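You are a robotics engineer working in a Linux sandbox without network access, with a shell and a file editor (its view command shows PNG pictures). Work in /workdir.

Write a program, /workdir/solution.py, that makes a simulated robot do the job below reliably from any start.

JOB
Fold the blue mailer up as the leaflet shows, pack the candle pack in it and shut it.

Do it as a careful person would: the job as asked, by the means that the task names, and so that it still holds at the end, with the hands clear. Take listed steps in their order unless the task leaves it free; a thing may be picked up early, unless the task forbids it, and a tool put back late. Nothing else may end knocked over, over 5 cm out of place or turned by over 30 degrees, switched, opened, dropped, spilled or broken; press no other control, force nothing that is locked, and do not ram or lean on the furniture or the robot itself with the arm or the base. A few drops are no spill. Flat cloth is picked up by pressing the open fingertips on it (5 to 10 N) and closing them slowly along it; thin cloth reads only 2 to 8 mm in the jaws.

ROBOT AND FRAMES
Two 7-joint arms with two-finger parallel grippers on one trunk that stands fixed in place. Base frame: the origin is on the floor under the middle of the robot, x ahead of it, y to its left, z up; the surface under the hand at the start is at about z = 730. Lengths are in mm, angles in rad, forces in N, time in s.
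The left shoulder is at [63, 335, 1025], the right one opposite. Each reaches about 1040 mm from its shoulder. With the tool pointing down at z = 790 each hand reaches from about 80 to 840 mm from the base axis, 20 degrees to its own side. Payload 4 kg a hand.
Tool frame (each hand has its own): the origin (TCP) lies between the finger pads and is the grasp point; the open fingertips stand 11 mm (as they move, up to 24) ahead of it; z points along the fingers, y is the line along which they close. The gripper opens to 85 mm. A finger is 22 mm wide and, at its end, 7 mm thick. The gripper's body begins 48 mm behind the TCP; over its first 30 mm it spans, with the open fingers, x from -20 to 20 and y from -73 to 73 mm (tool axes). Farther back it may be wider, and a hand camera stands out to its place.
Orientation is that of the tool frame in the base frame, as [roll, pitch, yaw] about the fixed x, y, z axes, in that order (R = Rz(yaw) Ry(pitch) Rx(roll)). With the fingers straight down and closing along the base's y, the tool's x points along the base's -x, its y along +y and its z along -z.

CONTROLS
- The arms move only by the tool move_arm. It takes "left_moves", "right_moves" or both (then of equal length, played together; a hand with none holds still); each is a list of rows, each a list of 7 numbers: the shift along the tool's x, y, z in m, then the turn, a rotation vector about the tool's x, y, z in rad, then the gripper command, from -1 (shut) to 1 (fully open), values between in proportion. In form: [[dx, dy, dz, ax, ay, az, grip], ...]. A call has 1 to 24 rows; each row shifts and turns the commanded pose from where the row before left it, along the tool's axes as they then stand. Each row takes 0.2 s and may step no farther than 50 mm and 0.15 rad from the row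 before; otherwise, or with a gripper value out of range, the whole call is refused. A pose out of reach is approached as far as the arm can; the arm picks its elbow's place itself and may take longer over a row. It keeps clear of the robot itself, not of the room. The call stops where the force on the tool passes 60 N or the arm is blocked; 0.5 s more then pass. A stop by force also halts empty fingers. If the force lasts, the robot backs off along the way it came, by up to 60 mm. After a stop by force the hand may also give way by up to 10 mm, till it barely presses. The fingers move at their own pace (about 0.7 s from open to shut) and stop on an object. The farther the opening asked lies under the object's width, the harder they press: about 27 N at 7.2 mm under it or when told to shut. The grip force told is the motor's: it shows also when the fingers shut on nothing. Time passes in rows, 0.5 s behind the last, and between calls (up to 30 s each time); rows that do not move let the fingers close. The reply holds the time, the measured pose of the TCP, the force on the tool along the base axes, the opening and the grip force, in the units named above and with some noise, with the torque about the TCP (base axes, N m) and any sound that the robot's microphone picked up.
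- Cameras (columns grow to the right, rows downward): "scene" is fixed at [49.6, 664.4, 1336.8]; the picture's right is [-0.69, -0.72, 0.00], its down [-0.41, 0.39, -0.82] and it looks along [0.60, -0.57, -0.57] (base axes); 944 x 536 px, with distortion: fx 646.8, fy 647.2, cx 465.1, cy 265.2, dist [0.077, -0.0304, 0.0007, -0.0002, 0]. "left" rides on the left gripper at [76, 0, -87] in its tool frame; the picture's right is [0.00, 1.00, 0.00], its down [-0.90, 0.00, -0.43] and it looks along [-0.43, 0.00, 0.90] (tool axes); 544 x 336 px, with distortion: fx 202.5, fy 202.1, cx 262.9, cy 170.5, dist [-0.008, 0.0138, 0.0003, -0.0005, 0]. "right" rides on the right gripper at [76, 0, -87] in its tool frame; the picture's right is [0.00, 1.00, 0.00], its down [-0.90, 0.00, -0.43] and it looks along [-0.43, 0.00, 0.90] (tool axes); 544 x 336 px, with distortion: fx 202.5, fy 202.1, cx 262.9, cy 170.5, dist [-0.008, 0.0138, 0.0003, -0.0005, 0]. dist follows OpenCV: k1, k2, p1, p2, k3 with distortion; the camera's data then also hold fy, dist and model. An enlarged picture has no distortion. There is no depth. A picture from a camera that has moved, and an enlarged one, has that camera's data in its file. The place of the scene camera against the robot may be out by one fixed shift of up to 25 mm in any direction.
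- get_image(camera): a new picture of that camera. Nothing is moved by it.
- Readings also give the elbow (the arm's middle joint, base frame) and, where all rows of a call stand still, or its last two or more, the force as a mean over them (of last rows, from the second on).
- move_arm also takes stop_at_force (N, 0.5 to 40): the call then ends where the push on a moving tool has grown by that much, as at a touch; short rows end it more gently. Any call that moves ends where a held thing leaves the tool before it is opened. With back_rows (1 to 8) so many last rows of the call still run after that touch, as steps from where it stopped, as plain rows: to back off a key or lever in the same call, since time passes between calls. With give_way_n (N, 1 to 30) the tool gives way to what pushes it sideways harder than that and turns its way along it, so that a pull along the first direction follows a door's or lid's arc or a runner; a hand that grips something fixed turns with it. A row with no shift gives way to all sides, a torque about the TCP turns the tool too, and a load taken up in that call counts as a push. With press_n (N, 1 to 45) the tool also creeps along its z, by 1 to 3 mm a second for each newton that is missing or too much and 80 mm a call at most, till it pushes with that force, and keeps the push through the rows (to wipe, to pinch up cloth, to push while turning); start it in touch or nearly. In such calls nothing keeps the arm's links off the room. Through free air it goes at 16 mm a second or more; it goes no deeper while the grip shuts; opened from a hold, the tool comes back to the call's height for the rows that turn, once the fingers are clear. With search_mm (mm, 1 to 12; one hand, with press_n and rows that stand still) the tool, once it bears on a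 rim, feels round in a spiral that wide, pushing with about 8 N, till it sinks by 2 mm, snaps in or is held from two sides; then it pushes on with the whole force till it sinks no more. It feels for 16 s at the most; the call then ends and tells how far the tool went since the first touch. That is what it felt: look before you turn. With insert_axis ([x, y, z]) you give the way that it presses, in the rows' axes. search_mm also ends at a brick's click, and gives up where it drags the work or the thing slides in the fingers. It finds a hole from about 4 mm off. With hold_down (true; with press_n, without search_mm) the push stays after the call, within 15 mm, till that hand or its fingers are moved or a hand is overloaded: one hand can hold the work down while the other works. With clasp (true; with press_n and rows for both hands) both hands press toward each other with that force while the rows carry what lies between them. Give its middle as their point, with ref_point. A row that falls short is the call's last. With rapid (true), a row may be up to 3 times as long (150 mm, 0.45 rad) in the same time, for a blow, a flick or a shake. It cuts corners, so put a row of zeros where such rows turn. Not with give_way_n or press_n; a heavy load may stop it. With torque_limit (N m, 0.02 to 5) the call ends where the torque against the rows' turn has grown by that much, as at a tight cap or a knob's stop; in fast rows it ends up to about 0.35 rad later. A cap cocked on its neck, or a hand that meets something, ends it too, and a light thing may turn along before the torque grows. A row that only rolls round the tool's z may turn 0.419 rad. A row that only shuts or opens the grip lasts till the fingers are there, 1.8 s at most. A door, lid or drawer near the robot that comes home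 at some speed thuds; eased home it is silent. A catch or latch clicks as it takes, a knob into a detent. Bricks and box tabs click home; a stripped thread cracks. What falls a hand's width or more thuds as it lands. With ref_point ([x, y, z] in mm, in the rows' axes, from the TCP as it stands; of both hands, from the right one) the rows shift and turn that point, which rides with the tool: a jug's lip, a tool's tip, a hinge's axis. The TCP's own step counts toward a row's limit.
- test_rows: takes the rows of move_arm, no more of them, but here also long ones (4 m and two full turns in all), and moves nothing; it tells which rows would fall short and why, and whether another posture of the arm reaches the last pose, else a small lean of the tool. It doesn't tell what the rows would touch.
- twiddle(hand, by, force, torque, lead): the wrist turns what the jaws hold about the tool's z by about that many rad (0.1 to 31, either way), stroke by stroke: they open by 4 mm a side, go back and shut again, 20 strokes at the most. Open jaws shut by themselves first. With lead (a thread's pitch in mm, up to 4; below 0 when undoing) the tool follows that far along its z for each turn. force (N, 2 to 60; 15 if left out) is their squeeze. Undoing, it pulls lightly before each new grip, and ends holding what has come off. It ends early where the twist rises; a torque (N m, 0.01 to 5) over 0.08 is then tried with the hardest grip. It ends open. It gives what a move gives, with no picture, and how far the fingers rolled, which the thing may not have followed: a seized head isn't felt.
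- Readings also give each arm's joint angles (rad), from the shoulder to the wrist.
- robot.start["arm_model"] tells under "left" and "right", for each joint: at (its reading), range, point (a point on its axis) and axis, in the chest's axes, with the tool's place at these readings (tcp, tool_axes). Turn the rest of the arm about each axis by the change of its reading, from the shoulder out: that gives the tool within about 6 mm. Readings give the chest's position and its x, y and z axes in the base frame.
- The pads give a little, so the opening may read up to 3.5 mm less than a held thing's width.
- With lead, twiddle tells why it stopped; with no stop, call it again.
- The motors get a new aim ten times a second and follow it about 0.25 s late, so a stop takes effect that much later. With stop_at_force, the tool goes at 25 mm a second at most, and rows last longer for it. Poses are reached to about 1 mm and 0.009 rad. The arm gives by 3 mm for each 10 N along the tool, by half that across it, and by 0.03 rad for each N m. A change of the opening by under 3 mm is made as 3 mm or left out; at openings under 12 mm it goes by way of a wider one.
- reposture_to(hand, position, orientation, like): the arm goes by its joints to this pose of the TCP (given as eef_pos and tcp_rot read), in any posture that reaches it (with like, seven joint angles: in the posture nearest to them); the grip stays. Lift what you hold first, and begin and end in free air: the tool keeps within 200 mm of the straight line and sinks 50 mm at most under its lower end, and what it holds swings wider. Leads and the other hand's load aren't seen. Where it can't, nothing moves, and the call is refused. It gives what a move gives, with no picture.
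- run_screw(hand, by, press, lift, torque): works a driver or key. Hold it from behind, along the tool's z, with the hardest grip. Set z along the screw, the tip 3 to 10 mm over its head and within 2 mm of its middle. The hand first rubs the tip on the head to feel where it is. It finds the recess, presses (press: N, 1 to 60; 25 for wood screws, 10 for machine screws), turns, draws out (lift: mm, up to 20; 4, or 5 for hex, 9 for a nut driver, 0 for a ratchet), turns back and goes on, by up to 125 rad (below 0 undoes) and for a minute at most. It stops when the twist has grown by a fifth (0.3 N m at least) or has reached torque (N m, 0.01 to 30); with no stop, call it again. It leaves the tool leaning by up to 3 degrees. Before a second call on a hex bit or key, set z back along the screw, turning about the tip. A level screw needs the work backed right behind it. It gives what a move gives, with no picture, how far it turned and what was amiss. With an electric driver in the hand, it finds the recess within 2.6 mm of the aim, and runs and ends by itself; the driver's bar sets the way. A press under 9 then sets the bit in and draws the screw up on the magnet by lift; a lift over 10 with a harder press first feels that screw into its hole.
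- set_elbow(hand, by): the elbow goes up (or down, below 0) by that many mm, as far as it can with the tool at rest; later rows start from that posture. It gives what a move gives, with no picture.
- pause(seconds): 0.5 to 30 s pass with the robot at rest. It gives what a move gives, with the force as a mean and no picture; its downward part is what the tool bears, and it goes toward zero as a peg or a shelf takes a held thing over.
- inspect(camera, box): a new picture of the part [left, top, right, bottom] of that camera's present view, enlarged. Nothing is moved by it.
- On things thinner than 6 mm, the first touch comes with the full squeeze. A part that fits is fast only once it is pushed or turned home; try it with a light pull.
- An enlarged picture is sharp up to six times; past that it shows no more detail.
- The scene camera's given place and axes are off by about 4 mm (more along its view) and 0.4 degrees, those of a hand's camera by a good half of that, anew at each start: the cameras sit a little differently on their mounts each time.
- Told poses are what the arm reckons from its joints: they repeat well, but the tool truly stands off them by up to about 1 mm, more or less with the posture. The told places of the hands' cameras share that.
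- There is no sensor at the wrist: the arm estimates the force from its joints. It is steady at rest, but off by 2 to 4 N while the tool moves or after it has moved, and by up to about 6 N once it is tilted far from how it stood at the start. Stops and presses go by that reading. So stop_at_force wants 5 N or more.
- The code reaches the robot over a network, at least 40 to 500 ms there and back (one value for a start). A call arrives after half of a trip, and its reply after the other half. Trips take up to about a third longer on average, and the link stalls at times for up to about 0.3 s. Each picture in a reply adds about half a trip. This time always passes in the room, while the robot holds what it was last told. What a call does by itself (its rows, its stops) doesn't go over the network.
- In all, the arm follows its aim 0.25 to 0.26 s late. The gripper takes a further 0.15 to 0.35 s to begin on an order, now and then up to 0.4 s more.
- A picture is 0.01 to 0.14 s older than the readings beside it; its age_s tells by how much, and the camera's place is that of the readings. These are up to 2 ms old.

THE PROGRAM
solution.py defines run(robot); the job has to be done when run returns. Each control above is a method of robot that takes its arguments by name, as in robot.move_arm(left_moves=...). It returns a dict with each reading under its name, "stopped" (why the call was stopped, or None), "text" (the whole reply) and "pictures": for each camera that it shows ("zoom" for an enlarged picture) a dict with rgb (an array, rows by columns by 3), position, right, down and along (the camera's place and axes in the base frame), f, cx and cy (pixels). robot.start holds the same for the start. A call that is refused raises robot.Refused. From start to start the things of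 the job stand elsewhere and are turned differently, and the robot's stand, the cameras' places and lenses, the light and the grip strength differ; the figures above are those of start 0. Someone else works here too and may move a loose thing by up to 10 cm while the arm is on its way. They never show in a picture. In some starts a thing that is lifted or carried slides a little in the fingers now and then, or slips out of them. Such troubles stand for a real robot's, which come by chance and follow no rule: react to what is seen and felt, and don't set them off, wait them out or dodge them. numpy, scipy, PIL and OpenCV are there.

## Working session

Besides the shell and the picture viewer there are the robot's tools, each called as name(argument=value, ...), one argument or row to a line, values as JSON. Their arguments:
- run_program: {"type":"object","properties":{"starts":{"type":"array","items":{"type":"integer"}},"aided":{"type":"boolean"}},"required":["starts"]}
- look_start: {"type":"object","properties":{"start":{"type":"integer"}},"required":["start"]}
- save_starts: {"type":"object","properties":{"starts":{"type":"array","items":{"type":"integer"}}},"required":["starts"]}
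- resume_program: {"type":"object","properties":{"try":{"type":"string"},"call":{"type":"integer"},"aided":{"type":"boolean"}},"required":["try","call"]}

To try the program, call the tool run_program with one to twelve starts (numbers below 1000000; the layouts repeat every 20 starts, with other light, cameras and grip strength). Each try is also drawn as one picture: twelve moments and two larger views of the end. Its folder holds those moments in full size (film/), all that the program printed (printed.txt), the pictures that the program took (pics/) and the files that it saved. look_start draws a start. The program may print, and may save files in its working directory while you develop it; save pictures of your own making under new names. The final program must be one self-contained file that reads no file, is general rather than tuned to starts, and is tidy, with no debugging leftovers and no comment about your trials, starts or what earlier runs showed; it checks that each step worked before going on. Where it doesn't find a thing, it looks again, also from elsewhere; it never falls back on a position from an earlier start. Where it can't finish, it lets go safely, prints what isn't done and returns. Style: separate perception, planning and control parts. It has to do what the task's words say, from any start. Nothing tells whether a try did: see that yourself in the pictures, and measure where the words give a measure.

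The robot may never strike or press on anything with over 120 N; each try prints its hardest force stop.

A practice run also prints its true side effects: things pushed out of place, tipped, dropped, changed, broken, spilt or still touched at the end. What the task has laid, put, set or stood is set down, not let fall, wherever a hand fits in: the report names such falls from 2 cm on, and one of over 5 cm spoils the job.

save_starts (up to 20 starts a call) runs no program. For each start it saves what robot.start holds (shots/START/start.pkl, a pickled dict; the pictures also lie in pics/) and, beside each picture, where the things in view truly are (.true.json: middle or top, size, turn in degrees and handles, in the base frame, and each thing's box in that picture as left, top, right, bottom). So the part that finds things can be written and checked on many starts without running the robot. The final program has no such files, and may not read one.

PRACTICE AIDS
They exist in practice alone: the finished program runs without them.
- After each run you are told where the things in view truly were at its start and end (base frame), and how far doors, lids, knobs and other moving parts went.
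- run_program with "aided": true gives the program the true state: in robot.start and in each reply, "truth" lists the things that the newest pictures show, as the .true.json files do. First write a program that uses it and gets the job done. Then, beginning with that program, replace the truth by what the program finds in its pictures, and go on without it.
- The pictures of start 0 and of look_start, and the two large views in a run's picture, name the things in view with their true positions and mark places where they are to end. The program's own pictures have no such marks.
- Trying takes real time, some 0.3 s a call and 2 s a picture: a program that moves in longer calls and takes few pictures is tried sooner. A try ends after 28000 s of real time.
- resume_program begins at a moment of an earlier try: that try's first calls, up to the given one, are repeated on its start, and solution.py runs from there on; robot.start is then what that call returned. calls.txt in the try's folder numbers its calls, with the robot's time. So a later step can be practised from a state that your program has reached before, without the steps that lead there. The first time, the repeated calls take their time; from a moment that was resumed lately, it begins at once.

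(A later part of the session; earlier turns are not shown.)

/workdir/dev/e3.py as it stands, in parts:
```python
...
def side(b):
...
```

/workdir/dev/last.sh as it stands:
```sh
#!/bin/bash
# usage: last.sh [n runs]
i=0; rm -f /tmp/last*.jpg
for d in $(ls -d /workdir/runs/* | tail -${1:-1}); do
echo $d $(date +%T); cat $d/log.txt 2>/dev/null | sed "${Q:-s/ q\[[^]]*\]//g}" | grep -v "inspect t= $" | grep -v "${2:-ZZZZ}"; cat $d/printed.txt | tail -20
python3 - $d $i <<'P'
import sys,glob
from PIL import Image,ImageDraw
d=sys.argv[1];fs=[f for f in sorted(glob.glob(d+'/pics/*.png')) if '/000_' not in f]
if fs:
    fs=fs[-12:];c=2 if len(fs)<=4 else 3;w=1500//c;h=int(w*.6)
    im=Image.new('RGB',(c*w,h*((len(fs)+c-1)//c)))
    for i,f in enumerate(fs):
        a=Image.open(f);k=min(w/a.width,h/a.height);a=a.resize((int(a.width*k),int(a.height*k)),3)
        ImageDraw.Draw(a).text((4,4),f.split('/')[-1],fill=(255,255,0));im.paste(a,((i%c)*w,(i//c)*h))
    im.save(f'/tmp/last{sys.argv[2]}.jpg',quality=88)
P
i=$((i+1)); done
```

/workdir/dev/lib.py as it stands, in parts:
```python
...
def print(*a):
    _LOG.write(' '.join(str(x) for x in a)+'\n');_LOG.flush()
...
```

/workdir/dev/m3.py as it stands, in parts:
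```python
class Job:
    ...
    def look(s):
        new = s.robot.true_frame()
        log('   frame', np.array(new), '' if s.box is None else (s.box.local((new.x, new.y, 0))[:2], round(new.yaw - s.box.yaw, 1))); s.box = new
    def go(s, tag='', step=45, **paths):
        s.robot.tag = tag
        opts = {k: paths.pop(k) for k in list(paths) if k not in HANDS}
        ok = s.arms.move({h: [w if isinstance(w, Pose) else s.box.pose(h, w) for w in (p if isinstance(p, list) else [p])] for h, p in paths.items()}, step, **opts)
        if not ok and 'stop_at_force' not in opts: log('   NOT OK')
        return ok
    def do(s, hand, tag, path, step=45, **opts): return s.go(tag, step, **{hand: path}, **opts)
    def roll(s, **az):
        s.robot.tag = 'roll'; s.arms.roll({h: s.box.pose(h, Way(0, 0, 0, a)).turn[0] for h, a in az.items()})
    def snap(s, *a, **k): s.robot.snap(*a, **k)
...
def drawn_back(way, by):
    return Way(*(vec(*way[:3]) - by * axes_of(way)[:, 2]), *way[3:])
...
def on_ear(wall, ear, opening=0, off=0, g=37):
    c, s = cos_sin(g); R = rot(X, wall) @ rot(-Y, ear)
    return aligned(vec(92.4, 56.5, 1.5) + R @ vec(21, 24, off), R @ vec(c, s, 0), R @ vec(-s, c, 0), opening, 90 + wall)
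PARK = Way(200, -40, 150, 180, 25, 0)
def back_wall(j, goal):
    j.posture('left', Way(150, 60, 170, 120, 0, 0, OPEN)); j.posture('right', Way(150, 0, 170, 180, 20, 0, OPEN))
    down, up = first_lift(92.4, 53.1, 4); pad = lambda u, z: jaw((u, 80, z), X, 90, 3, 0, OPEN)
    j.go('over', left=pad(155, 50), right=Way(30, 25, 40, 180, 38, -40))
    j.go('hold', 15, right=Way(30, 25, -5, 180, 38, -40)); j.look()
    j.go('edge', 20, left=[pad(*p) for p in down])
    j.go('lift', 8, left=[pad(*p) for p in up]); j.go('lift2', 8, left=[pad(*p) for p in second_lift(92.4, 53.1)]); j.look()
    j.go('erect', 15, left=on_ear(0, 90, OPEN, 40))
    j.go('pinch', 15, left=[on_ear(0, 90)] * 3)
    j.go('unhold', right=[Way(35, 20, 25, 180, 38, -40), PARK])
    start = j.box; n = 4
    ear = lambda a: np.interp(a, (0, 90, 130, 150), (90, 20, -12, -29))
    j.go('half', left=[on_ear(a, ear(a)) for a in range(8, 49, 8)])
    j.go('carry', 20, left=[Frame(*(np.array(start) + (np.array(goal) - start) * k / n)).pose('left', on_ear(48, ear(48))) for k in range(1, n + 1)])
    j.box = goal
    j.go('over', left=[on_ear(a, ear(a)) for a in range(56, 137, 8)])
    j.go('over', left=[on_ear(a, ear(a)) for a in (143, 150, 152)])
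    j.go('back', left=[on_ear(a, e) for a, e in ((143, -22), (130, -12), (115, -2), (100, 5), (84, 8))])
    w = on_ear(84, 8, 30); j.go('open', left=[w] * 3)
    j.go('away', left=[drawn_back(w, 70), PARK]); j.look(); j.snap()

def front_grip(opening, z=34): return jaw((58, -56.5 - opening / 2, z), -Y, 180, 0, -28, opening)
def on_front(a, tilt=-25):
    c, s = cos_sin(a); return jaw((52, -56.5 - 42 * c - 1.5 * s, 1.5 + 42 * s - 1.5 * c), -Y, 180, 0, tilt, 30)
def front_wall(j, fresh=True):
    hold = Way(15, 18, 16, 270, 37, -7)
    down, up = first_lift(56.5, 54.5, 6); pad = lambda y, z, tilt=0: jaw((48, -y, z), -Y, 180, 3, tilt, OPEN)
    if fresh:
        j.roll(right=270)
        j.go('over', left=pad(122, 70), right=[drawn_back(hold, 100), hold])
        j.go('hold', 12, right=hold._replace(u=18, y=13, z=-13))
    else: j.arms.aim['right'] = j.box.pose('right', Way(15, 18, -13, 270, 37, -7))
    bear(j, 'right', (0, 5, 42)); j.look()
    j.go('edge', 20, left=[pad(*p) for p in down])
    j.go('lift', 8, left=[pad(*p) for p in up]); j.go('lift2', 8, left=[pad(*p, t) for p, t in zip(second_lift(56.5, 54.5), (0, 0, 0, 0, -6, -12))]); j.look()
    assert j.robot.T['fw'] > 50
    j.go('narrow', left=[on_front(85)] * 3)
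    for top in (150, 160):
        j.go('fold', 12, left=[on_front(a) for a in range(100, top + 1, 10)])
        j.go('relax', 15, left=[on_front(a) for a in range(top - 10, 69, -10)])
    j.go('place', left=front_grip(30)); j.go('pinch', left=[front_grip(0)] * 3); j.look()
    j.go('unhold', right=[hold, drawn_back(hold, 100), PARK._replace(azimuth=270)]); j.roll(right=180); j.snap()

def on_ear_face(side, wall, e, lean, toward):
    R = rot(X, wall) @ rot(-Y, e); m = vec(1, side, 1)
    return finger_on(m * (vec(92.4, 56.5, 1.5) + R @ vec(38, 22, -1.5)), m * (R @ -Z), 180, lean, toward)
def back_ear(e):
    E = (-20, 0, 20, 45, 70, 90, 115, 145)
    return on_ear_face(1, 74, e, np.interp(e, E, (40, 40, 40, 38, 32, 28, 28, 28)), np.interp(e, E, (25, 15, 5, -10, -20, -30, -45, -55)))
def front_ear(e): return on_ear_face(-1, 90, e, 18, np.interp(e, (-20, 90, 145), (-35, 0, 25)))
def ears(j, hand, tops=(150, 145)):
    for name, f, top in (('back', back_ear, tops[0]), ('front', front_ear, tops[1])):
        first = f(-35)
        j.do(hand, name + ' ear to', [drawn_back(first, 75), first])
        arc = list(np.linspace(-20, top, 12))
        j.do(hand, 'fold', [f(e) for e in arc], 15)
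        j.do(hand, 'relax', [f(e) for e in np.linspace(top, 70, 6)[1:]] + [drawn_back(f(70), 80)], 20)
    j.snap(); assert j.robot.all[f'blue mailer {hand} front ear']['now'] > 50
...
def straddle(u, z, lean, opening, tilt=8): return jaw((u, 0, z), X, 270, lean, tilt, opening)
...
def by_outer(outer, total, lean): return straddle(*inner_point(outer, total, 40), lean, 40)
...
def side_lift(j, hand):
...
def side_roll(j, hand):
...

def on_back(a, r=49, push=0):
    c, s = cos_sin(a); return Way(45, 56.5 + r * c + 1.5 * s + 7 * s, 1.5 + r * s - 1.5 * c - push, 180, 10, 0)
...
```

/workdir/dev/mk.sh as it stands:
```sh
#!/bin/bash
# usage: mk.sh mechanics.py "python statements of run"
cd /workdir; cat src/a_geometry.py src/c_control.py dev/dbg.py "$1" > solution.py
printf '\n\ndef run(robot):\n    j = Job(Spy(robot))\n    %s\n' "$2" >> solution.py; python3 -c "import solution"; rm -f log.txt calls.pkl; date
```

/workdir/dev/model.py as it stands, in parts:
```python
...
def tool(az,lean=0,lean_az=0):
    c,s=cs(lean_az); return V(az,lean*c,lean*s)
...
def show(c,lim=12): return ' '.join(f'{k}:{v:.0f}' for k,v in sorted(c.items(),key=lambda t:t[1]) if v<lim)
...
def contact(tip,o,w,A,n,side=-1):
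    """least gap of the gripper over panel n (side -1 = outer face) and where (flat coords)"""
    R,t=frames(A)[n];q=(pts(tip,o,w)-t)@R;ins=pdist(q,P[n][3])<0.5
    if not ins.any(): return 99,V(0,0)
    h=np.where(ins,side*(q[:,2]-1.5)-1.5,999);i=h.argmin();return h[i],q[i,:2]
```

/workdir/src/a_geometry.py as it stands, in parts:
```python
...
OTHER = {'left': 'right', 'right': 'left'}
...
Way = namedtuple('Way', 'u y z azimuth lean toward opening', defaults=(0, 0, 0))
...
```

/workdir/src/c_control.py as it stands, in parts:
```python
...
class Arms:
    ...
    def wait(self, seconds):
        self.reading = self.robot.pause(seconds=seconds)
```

resume_program(
  try="runs/018_start4",
  call=12,
  aided=true,
)

```text
start 4: the program ran to its end; ended at 108 s after 39 calls; force stops 0; side effects: cb box front is still touched; picture: runs/027_start4/film.png
truly, at the start (base frame, mm): blue mailer middle [478.0, 100.0, 731.0], turned -66.0 degrees; candle pack middle [644.0, -190.0, 748.0], turned -6.0 degrees; blue mailer inside top [482.0, 102.0, 733.0], turned -66.0 degrees; cooker leg middle [510.0, -315.0, 798.0], turned -90.0 degrees; cooker leg middle [555.0, -315.0, 798.0], turned -90.0 degrees; cooker leg middle [600.0, -315.0, 798.0], turned -90.0 degrees; cooker leg middle [645.0, -315.0, 798.0], turned -90.0 degrees; blue mailer right inner wall middle [554.0, -68.0, 731.0], turned to 0.0 degrees (shut 90.0, open 0.0); blue mailer right wall top middle [541.0, -41.0, 731.0], turned to 0.0 degrees (shut 90.0, open 0.0); blue mailer right front ear middle [451.0, -41.0, 731.0], turned to -0.0 degrees (shut 90.0, open 0.0); blue mailer right outer wall middle [529.0, -13.0, 731.0], turned to -0.0 degrees (shut 90.0, open 0.0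); blue mailer left back ear middle [506.0, 241.0, 731.0], turned to 0.0 degrees (shut 90.0, open 0.0); wick knob middle [427.0, -355.0, 739.0], turned 90.0 degrees; blue mailer left outer wall middle [428.0, 213.0, 731.0], turned to -0.0 degrees (shut 90.0, open 0.0); blue mailer back wall middle [555.0, 134.0, 731.0], turned to -0.0 degrees (shut 90.0, open 0.0); blue mailer left wall top middle [416.0, 241.0, 731.0], turned to 0.0 degrees (shut 90.0, open 0.0)
truly, at the end (base frame, mm): blue mailer middle [484.0, 103.0, 732.0], turned -94.0 degrees; candle pack middle [644.0, -190.0, 748.0], turned -6.0 degrees; blue mailer inside top [488.0, 103.0, 733.0], turned -94.0 degrees; blue mailer left front ear middle [432.0, 225.0, 758.0], turned to -8.8 degrees (shut 90.0, open 0.0); blue mailer front wall middle [427.0, 108.0, 759.0], turned to 89.5 degrees (shut 90.0, open 0.0); blue mailer left outer wall middle [493.0, 227.0, 732.0], turned to 1.0 degrees (shut 90.0, open 0.0); blue mailer right front ear middle [444.0, 6.0, 759.0], turned to 72.5 degrees (shut 90.0, open 0.0); blue mailer left wall top middle [495.0, 257.0, 732.0], turned to 1.1 degrees (shut 90.0, open 0.0); blue mailer right lid wing middle [555.0, 0.0, 842.0], turned to 46.3 degrees (shut 90.0, open 0.0); blue mailer right wall top middle [473.0, -50.0, 732.0], turned to -0.0 degrees (shut 90.0, open 0.0); blue mailer right back ear middle [519.0, 0.0, 765.0], turned to 69.1 degrees (shut 90.0, open 0.0); blue mailer right outer wall middle [475.0, -20.0, 732.0], turned to -0.5 degrees (shut 90.0, open 0.0); blue mailer right inner wall middle [471.0, -81.0, 732.0], turned to -0.1 degrees (shut 90.0, open 0.0); blue mailer left back ear middle [555.0, 216.0, 757.0], turned to 5.8 degrees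 (shut 90.0, open 0.0); blue mailer left inner wall middle [497.0, 288.0, 734.0], turned to 1.1 degrees (shut 90.0, open 0.0); blue mailer back wall middle [549.0, 99.0, 758.0], turned to 71.4 degrees (shut 90.0, open 0.0)
truly, parts that move: blue mailer right inner wall turns from 90 (shut) to 0 (open) degrees: 0 at the start, -0.1 to 0 on the way, -0.1 at the end; blue mailer right wall top turns from 90 (shut) to 0 (open) degrees: 0 at the start, -0.1 to 0 on the way, -0 at the end; blue mailer right front ear turns from 90 (shut) to 0 (open) degrees: -0 at the start, -17.8 to 143.2 on the way, 72.5 at the end; blue mailer right outer wall turns from 90 (shut) to 0 (open) degrees: -0 at the start, -0.5 to 0.2 on the way, -0.5 at the end; blue mailer left back ear turns from 90 (shut) to 0 (open) degrees: 0 at the start, -38.6 to 90.2 on the way, 5.8 at the end; blue mailer left outer wall turns from 90 (shut) to 0 (open) degrees: -0 at the start, -0 to 1.2 on the way, 1 at the end; blue mailer back wall turns from 90 (shut) to 0 (open) degrees: -0 at the start, -0 to 156.5 on the way, 71.4 at the end; blue mailer left wall top turns from 90 (shut) to 0 (open) degrees: 0 at the start, 0 to 1.4 on the way, 1.1 at the end
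```

```bash
cd /workdir && dev/last.sh
```

```text
/workdir/runs/027_start4 07:22:29
   frame [491.3  89.3 -89.5] 
[1] above t=38.1 R(45,27,42) F(1,0,-1) -> bm=(1,0,2|0,1)
[2] press t=39.5 L(111,41,22) F(1,1,-1) w3.6 R(45,23,32) F(1,2,7) -> bm=(1,-1,1|1,0) bw=143 lbe=-26 rbe=-10
[3] press t=40.7 L(111,40,22) F(1,4,-0) w4.8 R(44,21,27) F(3,2,17) -> bw=148 lbe=-29 rbe=-24
[4] press t=41.9 L(110,39,23) F(-2,8,9) w8.1 R(43,21,25) F(6,3,31) -> bw=151 lbe=-32 rbe=-33
[5] press t=43.0 L(109,39,25) F(-3,12,14) w9.9 R(43,20,23) F(7,3,40) -> bm=(0,-1,1|1,0) bw=153 lbe=-35 rbe=-44
[6] press t=44.1 L(108,38,25) F(-8,14,19) w11.7 R(43,19,21) F(9,-0,51) -> bm=(0,-2,1|1,0) bw=156 lbe=-38 rbe=-55
[7] get_image t= -> rbe=-57
[8] inspect t= -> lbe=-39 rbe=-59
[9] ease t=47.1 L(112,44,23) F(-0,-1,-1) w3.3 R(45,27,47) F(2,0,-1) -> bm=(-4,-11,3|-6,1) bw=133 lbe=-13 rbe=-27
[10] away t=49.1 R(200,-40,150) F(1,1,0) -> bm=(-3,-11,3|-6,1)
[11] back t=51.5 L(113,52,25) F(1,-2,-1) w3.3 -> bm=(-3,-7,10|-5,4) bw=92 lbe=13 lfe=1 liw=1 low=1 lwt=1
[12] open t=53.1 L(112,53,25) F(-0,-1,1) w30.0 -> bm=(-3,-7,1|-5,0) bw=90 lbe=6
[13] away t=55.8 L(200,-39,150) F(1,-0,-1) 
   frame [483.   92.9 -94.8] (array([-2.9, -7. ]), np.float64(-4.8))
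[15] roll t=58.1 R(205,-16,150) F(2,-0,-0) 
[16] over t=61.2 L(48,-80,72) F(-1,0,1) w85.0 R(15,18,16) F(1,-0,0) -> bm=(-10,-2,1|2,0) bw=86
[17] hold t=62.6 R(16,17,4) F(6,-2,28) 
[18] bear t=63.8 R(15,16,4) F(5,-1,40) 
[19] bear t=64.7 R(16,16,4) F(1,3,40) 
   frame [482.4 102.9 -93.5] (array([-10. ,  -1.5]), np.float64(1.4))
[20] edge t=66.6 L(47,-68,1) F(-0,-10,6) w85.0 
[21] lift t=70.3 L(48,-73,2) F(1,-1,2) w85.0 -> bm=(0,1,1|-1,0) fw=11
[22] lift2 t=73.5 L(47,-21,43) F(0,-7,3) w85.0 -> fw=81
   frame [483.4 103.  -94. ] (array([-0.2,  1. ]), np.float64(-0.5))
[23] narrow t=75.0 L(51,-49,48) F(-0,-4,0) w31.2 -> fw=83
[24] fold t=76.9 L(51,-9,33) F(1,-6,10) w31.5 -> fw=139 lfe=-7 low=0 rfe=-7
[25] relax t=79.3 L(52,-58,44) F(1,-0,-2) w30.3 -> fw=74 lfe=-1 rfe=-1
[26] fold t=81.7 L(52,-6,30) F(4,-9,19) w32.4 -> fw=144 lfe=-18 rfe=-18
[27] relax t=84.2 L(52,-59,45) F(1,-0,0) w30.3 -> fw=77 lfe=-9 rfe=-9
[28] place t=85.1 L(57,-57,39) F(1,-1,-0) w30.3 
[29] pinch t=87.0 L(57,-57,39) F(-0,-2,-1) w2.7 -> fw=90
   frame [483.4 103.  -94. ] (array([0., 0.]), np.float64(0.0))
[30] unhold t=89.5 R(200,-40,150) F(1,1,-1) -> bm=(0,1,2|-0,0) bw=85
[31] roll t=91.4 R(200,-40,150) F(0,-0,-0) -> bm=(0,1,1|-0,0)
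[32] inspect t= -> bm=(0,1,2|-0,0)
[33] back ear to t=93.8 R(117,95,14) F(3,-1,-0) 
[34] fold t=97.0 R(66,37,31) F(4,-0,0) -> bm=(-4,2,2|1,0) bw=71 low=1 rbe=137 rlw=95
[35] relax t=99.5 R(158,18,100) F(0,2,-2) -> bm=(0,1,3|-0,1) rbe=69 rlw=46
[36] front ear to t=101.5 R(116,-89,24) F(1,1,-2) -> bm=(0,0,3|-0,1)
[37] fold t=104.6 R(69,-24,24) F(2,1,0) -> bm=(-1,1,2|-0,0) fw=89 rfe=143
[38] relax t=107.1 R(144,-28,101) F(1,0,-2) -> bm=(0,1,2|-0,0) fw=90 rfe=72
```

```bash
cd /workdir && cat >> dev/m3.py <<'P'
def erect(j, hand):
    at = lambda y, z: Way(45, y, z, 270, 0, 0, 40)
    j.do(hand, 'behind lid', [at(0, 235)._replace(u=120), at(170, 235), at(170, 185)])
    j.do(hand, 'erect', [at(35, 188)], 25)
    j.do(hand, 'ease', [at(110, 188)], 12)
    j.do(hand, 'up', [at(110, 240), at(0, 240)._replace(u=180)])
P
dev/mk.sh dev/m3.py "j.arms.aim['right'] = j.box.pose('right', front_grip(0, 25)); side_lift(j,'left'); j.do('left', 'out', [by_outer(30, 70, 35), straddle(200, 150, 10, 40)]); erect(j,'left'); side_roll(j,'left')"
```

```text
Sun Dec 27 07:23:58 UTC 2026
```

resume_program(
  try="runs/023_start4",
  call=52,
  aided=true,
)

```text
start 4: the program ran to its end; ended at 171 s after 34 calls; force stops 0; side effects: cb box front is still touched; cb box left side is still touched; cb box left inner is still touched; picture: runs/028_start4/film.png
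truly, at the start (base frame, mm): blue mailer middle [478.0, 100.0, 731.0], turned -66.0 degrees; candle pack middle [644.0, -190.0, 748.0], turned -6.0 degrees; blue mailer inside top [482.0, 102.0, 733.0], turned -66.0 degrees; cooker leg middle [510.0, -315.0, 798.0], turned -90.0 degrees; cooker leg middle [555.0, -315.0, 798.0], turned -90.0 degrees; cooker leg middle [600.0, -315.0, 798.0], turned -90.0 degrees; cooker leg middle [645.0, -315.0, 798.0], turned -90.0 degrees; blue mailer right inner wall middle [554.0, -68.0, 731.0], turned to 0.0 degrees (shut 90.0, open 0.0); blue mailer right wall top middle [541.0, -41.0, 731.0], turned to 0.0 degrees (shut 90.0, open 0.0); blue mailer right front ear middle [451.0, -41.0, 731.0], turned to -0.0 degrees (shut 90.0, open 0.0); blue mailer right outer wall middle [529.0, -13.0, 731.0], turned to -0.0 degrees (shut 90.0, open 0.0); blue mailer left back ear middle [506.0, 241.0, 731.0], turned to 0.0 degrees (shut 90.0, open 0.0); wick knob middle [427.0, -355.0, 739.0], turned 90.0 degrees; blue mailer left outer wall middle [428.0, 213.0, 731.0], turned to -0.0 degrees (shut 90.0, open 0.0); blue mailer back wall middle [555.0, 134.0, 731.0], turned to -0.0 degrees (shut 90.0, open 0.0); blue mailer left wall top middle [416.0, 241.0, 731.0], turned to 0.0 degrees (shut 90.0, open 0.0)
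truly, at the end (base frame, mm): blue mailer middle [488.0, 98.0, 731.0], turned -89.0 degrees; candle pack middle [644.0, -190.0, 748.0], turned -6.0 degrees; blue mailer inside top [492.0, 98.0, 733.0], turned -89.0 degrees; blue mailer left wall top middle [486.0, 192.0, 789.0], turned to 35.6 degrees (shut 90.0, open 0.0); blue mailer left inner wall middle [486.0, 176.0, 769.0], turned to 112.7 degrees (shut 90.0, open 0.0); blue mailer left outer wall middle [486.0, 194.0, 759.0], turned to 89.4 degrees (shut 90.0, open 0.0); blue mailer left front ear middle [454.0, 190.0, 758.0], turned to 89.5 degrees (shut 90.0, open 0.0); blue mailer left back ear middle [525.0, 191.0, 763.0], turned to 89.3 degrees (shut 90.0, open 0.0); blue mailer right front ear middle [456.0, -2.0, 758.0], turned to 74.2 degrees (shut 90.0, open 0.0); blue mailer front wall middle [431.0, 97.0, 759.0], turned to 89.5 degrees (shut 90.0, open 0.0); blue mailer right outer wall middle [489.0, -26.0, 732.0], turned to 0.5 degrees (shut 90.0, open 0.0); blue mailer right back ear middle [529.0, -2.0, 763.0], turned to 72.0 degrees (shut 90.0, open 0.0); blue mailer left lid wing middle [570.0, 203.0, 839.0], turned to -1.4 degrees (shut 90.0, open 0.0); blue mailer back wall middle [551.0, 99.0, 758.0], turned to 75.1 degrees (shut 90.0, open 0.0); blue mailer right wall top middle [490.0, -57.0, 732.0], turned to 0.0 degrees (shut 90.0, open 0.0); blue mailer lid middle [571.0, 99.0, 838.0], turned to 1.1 degrees (shut 90.0, open 0.0)
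truly, parts that move: blue mailer right inner wall turns from 90 (shut) to 0 (open) degrees: 0 at the start, 0 to 0 on the way, 0 at the end; blue mailer right wall top turns from 90 (shut) to 0 (open) degrees: 0 at the start, 0 to 0 on the way, 0 at the end; blue mailer right front ear turns from 90 (shut) to 0 (open) degrees: -0 at the start, -0 to 74.2 on the way, 74.2 at the end; blue mailer right outer wall turns from 90 (shut) to 0 (open) degrees: -0 at the start, -0 to 3.5 on the way, 0.5 at the end; blue mailer left back ear turns from 90 (shut) to 0 (open) degrees: 0 at the start, 0 to 96 on the way, 89.3 at the end; blue mailer left outer wall turns from 90 (shut) to 0 (open) degrees: -0 at the start, -0 to 90.5 on the way, 89.4 at the end; blue mailer back wall turns from 90 (shut) to 0 (open) degrees: -0 at the start, -0 to 92.4 on the way, 75.1 at the end; blue mailer left wall top turns from 90 (shut) to 0 (open) degrees: 0 at the start, 0 to 47 on the way, 35.6 at the end
```

```bash
cd /workdir && dev/last.sh | tail -26
```

```text
[5] inspect t= -> row=4
[6] under t=127.2 L(186,1,25) F(3,-1,-2) w40.8 -> bm=(3,-1,8|-1,4) low=1 row=3
[7] lower t=128.4 R(60,-57,39) F(8,-2,15) w3.3 -> bm=(1,-1,1|-1,0) bw=66 fw=90 liw=4 low=7 lwt=5 row=1
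[8] raise t=129.8 L(171,-1,57) F(3,-0,-4) w40.8 -> liw=11 low=18 lwt=12
[9] raise t=132.5 L(76,0,106) F(3,-1,-0) w40.5 -> bm=(0,-1,2|-1,0) lbe=87 lfe=89 liw=6 low=85 lwt=7
[10] crease t=134.4 L(39,1,87) F(1,0,4) w40.5 -> bm=(0,-1,1|-1,0) lbe=96 lfe=90 liw=13 low=90 lwt=39
[11] crease t=136.4 L(37,0,49) F(-1,-1,7) w40.8 -> lbe=95 liw=78 lwt=37
[12] inspect t= -> liw=79 lwt=36
[13] relax t=139.8 L(130,0,92) F(0,-1,-1) w40.5 -> lbe=78 lfe=86 liw=38 low=48 lwt=26
[14] out t=141.6 L(180,0,155) F(0,-2,-2) w40.5 
[15] behind lid t=144.3 L(45,170,185) F(2,-0,2) w40.5 -> bm=(0,-1,2|0,0)
[16] erect t=146.2 L(45,36,188) F(0,2,1) w40.5 -> bm=(0,-1,4|0,3) bw=92 fw=92 lfe=88 lid=7 llw=-8 tf=1
[17] ease t=148.3 L(45,110,187) F(-1,-3,-0) w40.5 -> bm=(-1,-1,2|0,0) bw=78 fw=90 lfe=86 lid=1 llw=-1
[18] up t=150.9 L(180,1,239) F(-1,1,1) w40.5 -> bm=(-1,0,1|0,0) bw=75
[19] behind t=154.4 L(159,0,57) F(1,0,-2) w40.5 -> bw=74 low=46
[21] push t=156.2 L(129,0,63) F(2,-3,-1) w40.5 -> lfe=87 liw=42 low=57 lwt=29 row=0
[22] push t=157.5 L(108,1,62) F(1,1,-1) w40.5 -> bm=(-1,0,2|0,0) bw=73 lbe=82 lfe=88 liw=46 low=70 lwt=33
[23] push t=159.1 L(88,1,55) F(2,-0,1) w40.5 -> bm=(-1,0,1|0,0) bw=72 lbe=88 lfe=89 liw=55 low=85 lwt=40
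[25] sweep t=160.7 L(78,1,44) F(3,-0,3) w40.8 -> lbe=96 lfe=90 liw=67 low=90 lwt=47
[26] sweep t=162.0 L(77,1,32) F(3,-2,10) w41.7 -> lbe=93 liw=93 lwt=38
[27] inspect t= -> liw=94 lwt=37
[28] close t=164.1 L(81,1,30) F(-2,2,8) w35.1 -> bw=73 lbe=89 liw=108 low=89 lwt=30
[29] close t=166.0 L(84,1,30) F(-6,0,8) w33.6 -> bm=(-3,-1,1|0,0) liw=111 lwt=29
[31] close t=168.3 L(86,1,30) F(-9,-0,7) w31.2 -> bm=(-4,-1,1|0,0) bw=74 liw=112 lwt=30
[33] down t=170.5 L(87,1,28) F(-3,-5,28) w28.5 -> bw=75 liw=113 lwt=34
[34] inspect t= -> bm=(-4,0,1|0,0) lwt=35
```

```bash
cd /workdir && grep -n "pause\|wait(" dev/e*.py dev/m[12].py | cut -c1-220 | head; cat >> dev/m3.py <<'P'
def hold_test(j):
    j.arms.wait(10); j.arms.wait(10); j.arms.wait(10)
    j.go('back', 5, left=[on_ear(a, e) for a, e in ((143, -22), (130, -12), (115, -2), (100, 5))])
    w = on_ear(100, 5, 50); j.go('open', left=[w] * 3)
    j.go('away', left=[drawn_back(w, 70), PARK]); j.arms.wait(10); j.arms.wait(20)
    for k in range(3): j.roll(right=270); j.roll(right=180)
P
dev/mk.sh dev/m3.py "j.box = Frame(490,90,-90); j.arms.aim['left'] = j.box.pose('left', on_ear(152,-29)); hold_test(j)"
```

```text
dev/e1.py:7:    b.pause(1)
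dev/e1.py:9:    b.pause(1)
dev/e1.py:13:    b.pause(1)
dev/e1.py:16:    b.pause(1)
dev/e1.py:18:    b.pause(1)
dev/e2.py:13:    b.pause(5)
dev/e3.py:28:    b.pause(5)
dev/e4.py:20:        if a==120: b.pause(3)
dev/e4.py:22:    b.pause(3)
dev/e5.py:27:    series(b,Q,P,L,(110,125,140));b.pause(5);b.snap()
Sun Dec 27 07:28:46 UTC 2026
```

resume_program(
  try="runs/018_start4",
  call=13,
  aided=true,
)

```text
start 4: the program ran to its end; ended at 120 s after 14 calls; force stops 0; side effects: none; picture: runs/029_start4/film.png
truly, at the start (base frame, mm): blue mailer middle [478.0, 100.0, 731.0], turned -66.0 degrees; candle pack middle [644.0, -190.0, 748.0], turned -6.0 degrees; blue mailer inside top [482.0, 102.0, 733.0], turned -66.0 degrees; cooker leg middle [510.0, -315.0, 798.0], turned -90.0 degrees; cooker leg middle [555.0, -315.0, 798.0], turned -90.0 degrees; cooker leg middle [600.0, -315.0, 798.0], turned -90.0 degrees; cooker leg middle [645.0, -315.0, 798.0], turned -90.0 degrees; blue mailer right inner wall middle [554.0, -68.0, 731.0], turned to 0.0 degrees (shut 90.0, open 0.0); blue mailer right wall top middle [541.0, -41.0, 731.0], turned to 0.0 degrees (shut 90.0, open 0.0); blue mailer right front ear middle [451.0, -41.0, 731.0], turned to -0.0 degrees (shut 90.0, open 0.0); blue mailer right outer wall middle [529.0, -13.0, 731.0], turned to -0.0 degrees (shut 90.0, open 0.0); blue mailer left back ear middle [506.0, 241.0, 731.0], turned to 0.0 degrees (shut 90.0, open 0.0); wick knob middle [427.0, -355.0, 739.0], turned 90.0 degrees; blue mailer left outer wall middle [428.0, 213.0, 731.0], turned to -0.0 degrees (shut 90.0, open 0.0); blue mailer back wall middle [555.0, 134.0, 731.0], turned to -0.0 degrees (shut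 90.0, open 0.0); blue mailer left wall top middle [416.0, 241.0, 731.0], turned to 0.0 degrees (shut 90.0, open 0.0)
truly, at the end (base frame, mm): blue mailer middle [482.0, 94.0, 731.0], turned -95.0 degrees; candle pack middle [644.0, -190.0, 748.0], turned -6.0 degrees; blue mailer inside top [486.0, 94.0, 733.0], turned -95.0 degrees; blue mailer right lid wing middle [532.0, -15.0, 843.0], turned to 0.1 degrees (shut 90.0, open 0.0); blue mailer left lid wing middle [551.0, 193.0, 843.0], turned to 0.0 degrees (shut 90.0, open 0.0); blue mailer right back ear middle [534.0, -27.0, 757.0], turned to -13.5 degrees (shut 90.0, open 0.0); blue mailer left inner wall middle [499.0, 278.0, 733.0], turned to 0.4 degrees (shut 90.0, open 0.0); blue mailer right inner wall middle [465.0, -90.0, 732.0], turned to -0.0 degrees (shut 90.0, open 0.0); blue mailer left wall top middle [496.0, 248.0, 732.0], turned to 0.9 degrees (shut 90.0, open 0.0); blue mailer right wall top middle [468.0, -59.0, 732.0], turned to -0.0 degrees (shut 90.0, open 0.0); blue mailer left front ear middle [410.0, 219.0, 733.0], turned to 1.2 degrees (shut 90.0, open 0.0); blue mailer left outer wall middle [493.0, 217.0, 732.0], turned to 0.3 degrees (shut 90.0, open 0.0); blue mailer tuck flap middle [544.0, 89.0, 920.0], turned to 0.0 degrees (shut 90.0, open 0.0); blue mailer right outer wall middle [471.0, -29.0, 732.0], turned to 0.1 degrees (shut 90.0, open 0.0); blue mailer left back ear middle [547.0, 206.0, 758.0], turned to 6.0 degrees (shut 90.0, open 0.0); blue mailer lid middle [542.0, 89.0, 841.0], turned to -0.1 degrees (shut 90.0, open 0.0)
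truly, parts that move: blue mailer right inner wall turns from 90 (shut) to 0 (open) degrees: 0 at the start, 0 to 0 on the way, -0 at the end; blue mailer right wall top turns from 90 (shut) to 0 (open) degrees: 0 at the start, 0 to 0 on the way, -0 at the end; blue mailer right front ear turns from 90 (shut) to 0 (open) degrees: -0 at the start, -0 to -0 on the way, -0 at the end; blue mailer right outer wall turns from 90 (shut) to 0 (open) degrees: -0 at the start, -0 to 0.1 on the way, 0.1 at the end; blue mailer left back ear turns from 90 (shut) to 0 (open) degrees: 0 at the start, -30.5 to 9.9 on the way, 6 at the end; blue mailer left outer wall turns from 90 (shut) to 0 (open) degrees: -0 at the start, -0 to 2.6 on the way, 0.3 at the end; blue mailer back wall turns from 90 (shut) to 0 (open) degrees: -0 at the start, -0 to 148 on the way, 88.2 at the end; blue mailer left wall top turns from 90 (shut) to 0 (open) degrees: 0 at the start, 0 to 0.9 on the way, 0.9 at the end
```

```bash
cd /workdir && dev/last.sh | tail -26
```

```text
/workdir/runs/029_start4 07:31:52
   frame [489.2  88.2 -89.9] 
[1] pause t=48.6 L(110,40,23) F(2,-0,4) w3.6 R(187,35,150) F(-0,-1,-0) -> bm=(2,-2,7|0,3) bw=148 fw=1 lbe=-30 lfe=2 low=2 rbe=-28
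[2] pause t=59.3 L(109,40,23) F(2,-0,4) w3.6 R(187,35,150) F(-0,-1,-0) -> low=3
[3] pause t=70.1 L(109,40,23) F(2,-0,4) w3.6 R(187,35,150) F(-0,-1,-0) -> bm=(2,-2,7|-1,3)
[4] back t=73.0 L(112,51,25) F(1,-2,-2) w3.3 -> bm=(-4,-8,6|-5,2) bw=100 lbe=10 lfe=1 low=0 lwt=1 rbe=-14
[5] open t=74.9 L(113,50,24) F(1,-1,-0) w50.1 -> bm=(-4,-8,1|-5,0) bw=88 lbe=6
[6] away t=77.0 L(200,-40,150) F(1,0,-2) 
[7] pause t=87.7 L(200,-40,150) F(1,0,-2) R(187,35,150) F(1,1,0) 
[8] pause t=108.5 L(200,-40,150) F(1,0,-1) R(187,35,150) F(1,1,0) 
[9] roll t=110.0 R(187,35,151) F(1,-1,1) 
[10] roll t=112.0 R(187,35,150) F(-0,1,0) 
[11] roll t=113.9 R(187,35,150) F(2,0,0) 
[12] roll t=115.7 R(187,35,150) F(2,-1,-0) 
[13] roll t=117.6 R(187,36,150) F(1,-0,0) 
[14] roll t=119.6 R(187,35,150) F(1,-1,-0) 
```

```bash
cd /workdir
cat > dev/off.py <<'P'
"""offline access to the mechanics' ways"""
import sys,types,numpy as np
sys.path.insert(0,'/workdir/dev')
import model as M
def load(path='/workdir/dev/m3.py'):
    g={}; exec(open('/workdir/src/a_geometry.py').read()+open('/workdir/src/c_control.py').read()+open(path).read(),g); return types.SimpleNamespace(**g)
def args(w): return (np.array(w[:3],float),M.tool(w.azimuth,w.lean,w.toward),round(float(w.opening)))
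def clear(w,A,**k): return M.clear(*args(w),A,**k)
P
python3 - <<'P'
import sys;sys.path.insert(0,'/workdir/dev')
from off import *
m=load()
for e in (-35,-15,5,25,45,70,90,115,145):
    res=[]
    for lean in (25,30,35,40,45):
        for toward in range(-70,50,10):
            w=m.on_ear_face(1,84,e,lean,toward)
            cs=[clear(w,dict(bw=b,fw=90,rbe=e,rfe=-10),ignore=('rbe','base','row','rwt','riw','low','lwt','liw','lfe','lbe','llw')) for b in (76,91)]
            for c in cs: c.pop('table')
            gap,where=M.contact(*args(w),dict(bw=84,rbe=e),'rbe')
            res.append((min(min(c.values()) for c in cs),lean,toward,gap,min(cs[1],key=cs[1].get)))
    print(e,' | '.join(f'L{l}: '+' '.join(f'{t}:{c:.0f}/{g:.0f}' for c,ll,t,g,n in res if ll==l and c>9 and g>-7) for l in (30,40,45)))
P
```

```text
-35 L30:  | L40: 20:15/-7 30:13/-4 40:10/-2 | L45: 30:19/-4 40:16/-1
-15 L30:  | L40: 10:13/-5 20:11/-3 30:17/-2 40:18/-1 | L45: 10:19/-5 20:18/-3 30:23/-2 40:22/-1
5 L30:  | L40: -10:14/-6 0:15/-3 10:16/-3 20:13/-2 30:10/-1 40:12/-1 | L45: -10:21/-6 0:22/-3 10:22/-2 20:18/-2 30:16/-1 40:20/-0
25 L30: -40:10/-6 -30:15/-4 | L40: -40:22/-7 -30:23/-4 -20:20/-2 -10:17/-1 0:17/-1 10:17/0 20:11/0 | L45: -40:26/-7 -30:27/-4 -20:27/-2 -10:23/-1 0:24/-0 10:23/0 20:17/0 30:13/0 40:9/0
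45 L30: -30:13/0 -20:15/0 -10:10/0 | L40: -60:16/-5 -50:18/-2 -40:22/-0 -30:25/0 -20:24/0 -10:20/0 0:16/0 10:14/0 20:10/0 | L45: -60:11/-5 -50:21/-2 -40:27/-0 -30:29/0 -20:28/0 -10:26/0 0:21/0 10:20/0 20:13/0
70 L30: -70:13/-0 | L40: -60:10/0 -50:17/0 -40:18/0 -30:18/0 -20:18/0 -10:19/0 0:15/0 | L45: -50:12/0 -40:22/0 -30:24/0 -20:23/0 -10:23/0 0:18/0 10:11/0
90 L30: -70:14/0 -60:15/0 -50:10/0 | L40: -50:10/0 -40:17/0 -30:11/0 | L45: -40:13/0 -30:18/0 -20:14/0 -10:12/0 0:12/0
115 L30: -70:11/0 -60:14/0 -50:11/0 | L40: -40:10/0 | L45: -30:10/0
145 L30: -70:11/0 | L40:  | L45: 
```

```bash
cd /workdir
python3 - <<'P'
s=open('dev/m3.py').read()
s=s[:s.index('def on_back')]+s[s.index('def erect'):s.index('def hold_test')]
s=s.replace("""    j.go('back', left=[on_ear(a, e) for a, e in ((143, -22), (130, -12), (115, -2), (100, 5), (84, 8))])
    w = on_ear(84, 8, 30)""","""    j.arms.wait(30)
    j.go('back', left=[on_ear(a, e) for a, e in ((143, -22), (130, -12), (115, 0), (100, 8), (92, 10))])
    w = on_ear(92, 10, 30)""")
s=s.replace("""    for top in (150, 160):
        j.go('fold', 12, left=[on_front(a) for a in range(100, top + 1, 10)])
        j.go('relax', 15, left=[on_front(a) for a in range(top - 10, 69, -10)])
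""","""    j.go('fold', 12, left=[on_front(a) for a in range(100, 161, 10)]); j.arms.wait(15)
    j.go('relax', 15, left=[on_front(a) for a in range(150, 79, -10)])
""")
a=s.index('def back_ear'); b=s.index('def front_ear')
s=s[:a]+'''def back_ear(e):
    E = (-35, -15, 5, 25, 45, 70, 90, 115, 145)
    return on_ear_face(1, 84, e, np.interp(e, E, (45, 45, 45, 43, 42, 40, 36, 30, 30)), np.interp(e, E, (30, 25, 5, -20, -30, -40, -48, -60, -70)))
'''+s[b:]
s=s.replace("tops=(150, 145)","tops=(155, 150)")
s+='''def side(j, hand, first):
    j.do(OTHER[hand], 'press', front_grip(0, 25), 8)
    side_lift(j, hand)
    if first: j.do(hand, 'out', [by_outer(30, 70, 35), straddle(200, 150, 10, 40)]); erect(j, hand)
    side_roll(j, hand)
    j.do(hand, 'open', [straddle(92.3, 24, 0, 0)] + [straddle(92.3, 24, 0, 40)] * 3)
    j.do(hand, 'leave', [straddle(92.3, 100, 0, 40), PARK._replace(azimuth=270)]); j.roll(**{hand: 180}); j.snap()
    j.do(OTHER[hand], 'ease', front_grip(0), 8); j.look()
'''
open('dev/m3.py','w').write(s)
P
python3 - <<'P'
import sys;sys.path.insert(0,'/workdir/dev')
from off import *
m=load()
A=dict(bw=90,fw=90,rbe=90,rfe=90,row=90,rwt=90,riw=90)
for w in (0,30): print(M.show(clear(m.front_grip(w),A),20))
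A=dict(bw=90,fw=90,rbe=-14,rfe=-10)
a=m.PARK;b=m.drawn_back(m.back_ear(-35),75)
for t in np.linspace(0,1,6):
    pa,pb=args(a),args(b);print(M.show(M.clear(pa[0]+(pb[0]-pa[0])*t,pa[1]+(pb[1]-pa[1])*t,0,A),25))
for e in (70,):
    for d in (0,20,40,80): print(M.show(clear(m.drawn_back(m.back_ear(e),d),dict(A,rbe=70)),25))
for e in (-35,0,45,90,150): print(e,M.show(clear(m.front_ear(e),dict(A,rbe=75,rfe=e)),20))
P
dev/mk.sh dev/m3.py "back_wall(j, Frame(490,90,-90)); front_wall(j); ears(j,'right'); hand_over(j,'right'); ears(j,'left'); side(j,'left',True); hand_over(j,'left'); side(j,'right',False)"
```

```text
fw:-22 rwt:6 riw:7 row:8 rfe:10
rwt:6 riw:7 row:8 rfe:11 fw:13






rbe:-14 row:15 table:18 rlw:20
rbe:8


-35 rfe:-13 table:19
0 rfe:-23 row:19 table:19
45 rfe:-18 row:17 table:20
90 rfe:-22 rbe:12 rlw:13 row:17
150 rfe:-13 lid:9 rlw:9 tf:11 fw:14 base:17 table:20
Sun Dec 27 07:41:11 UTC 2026
```

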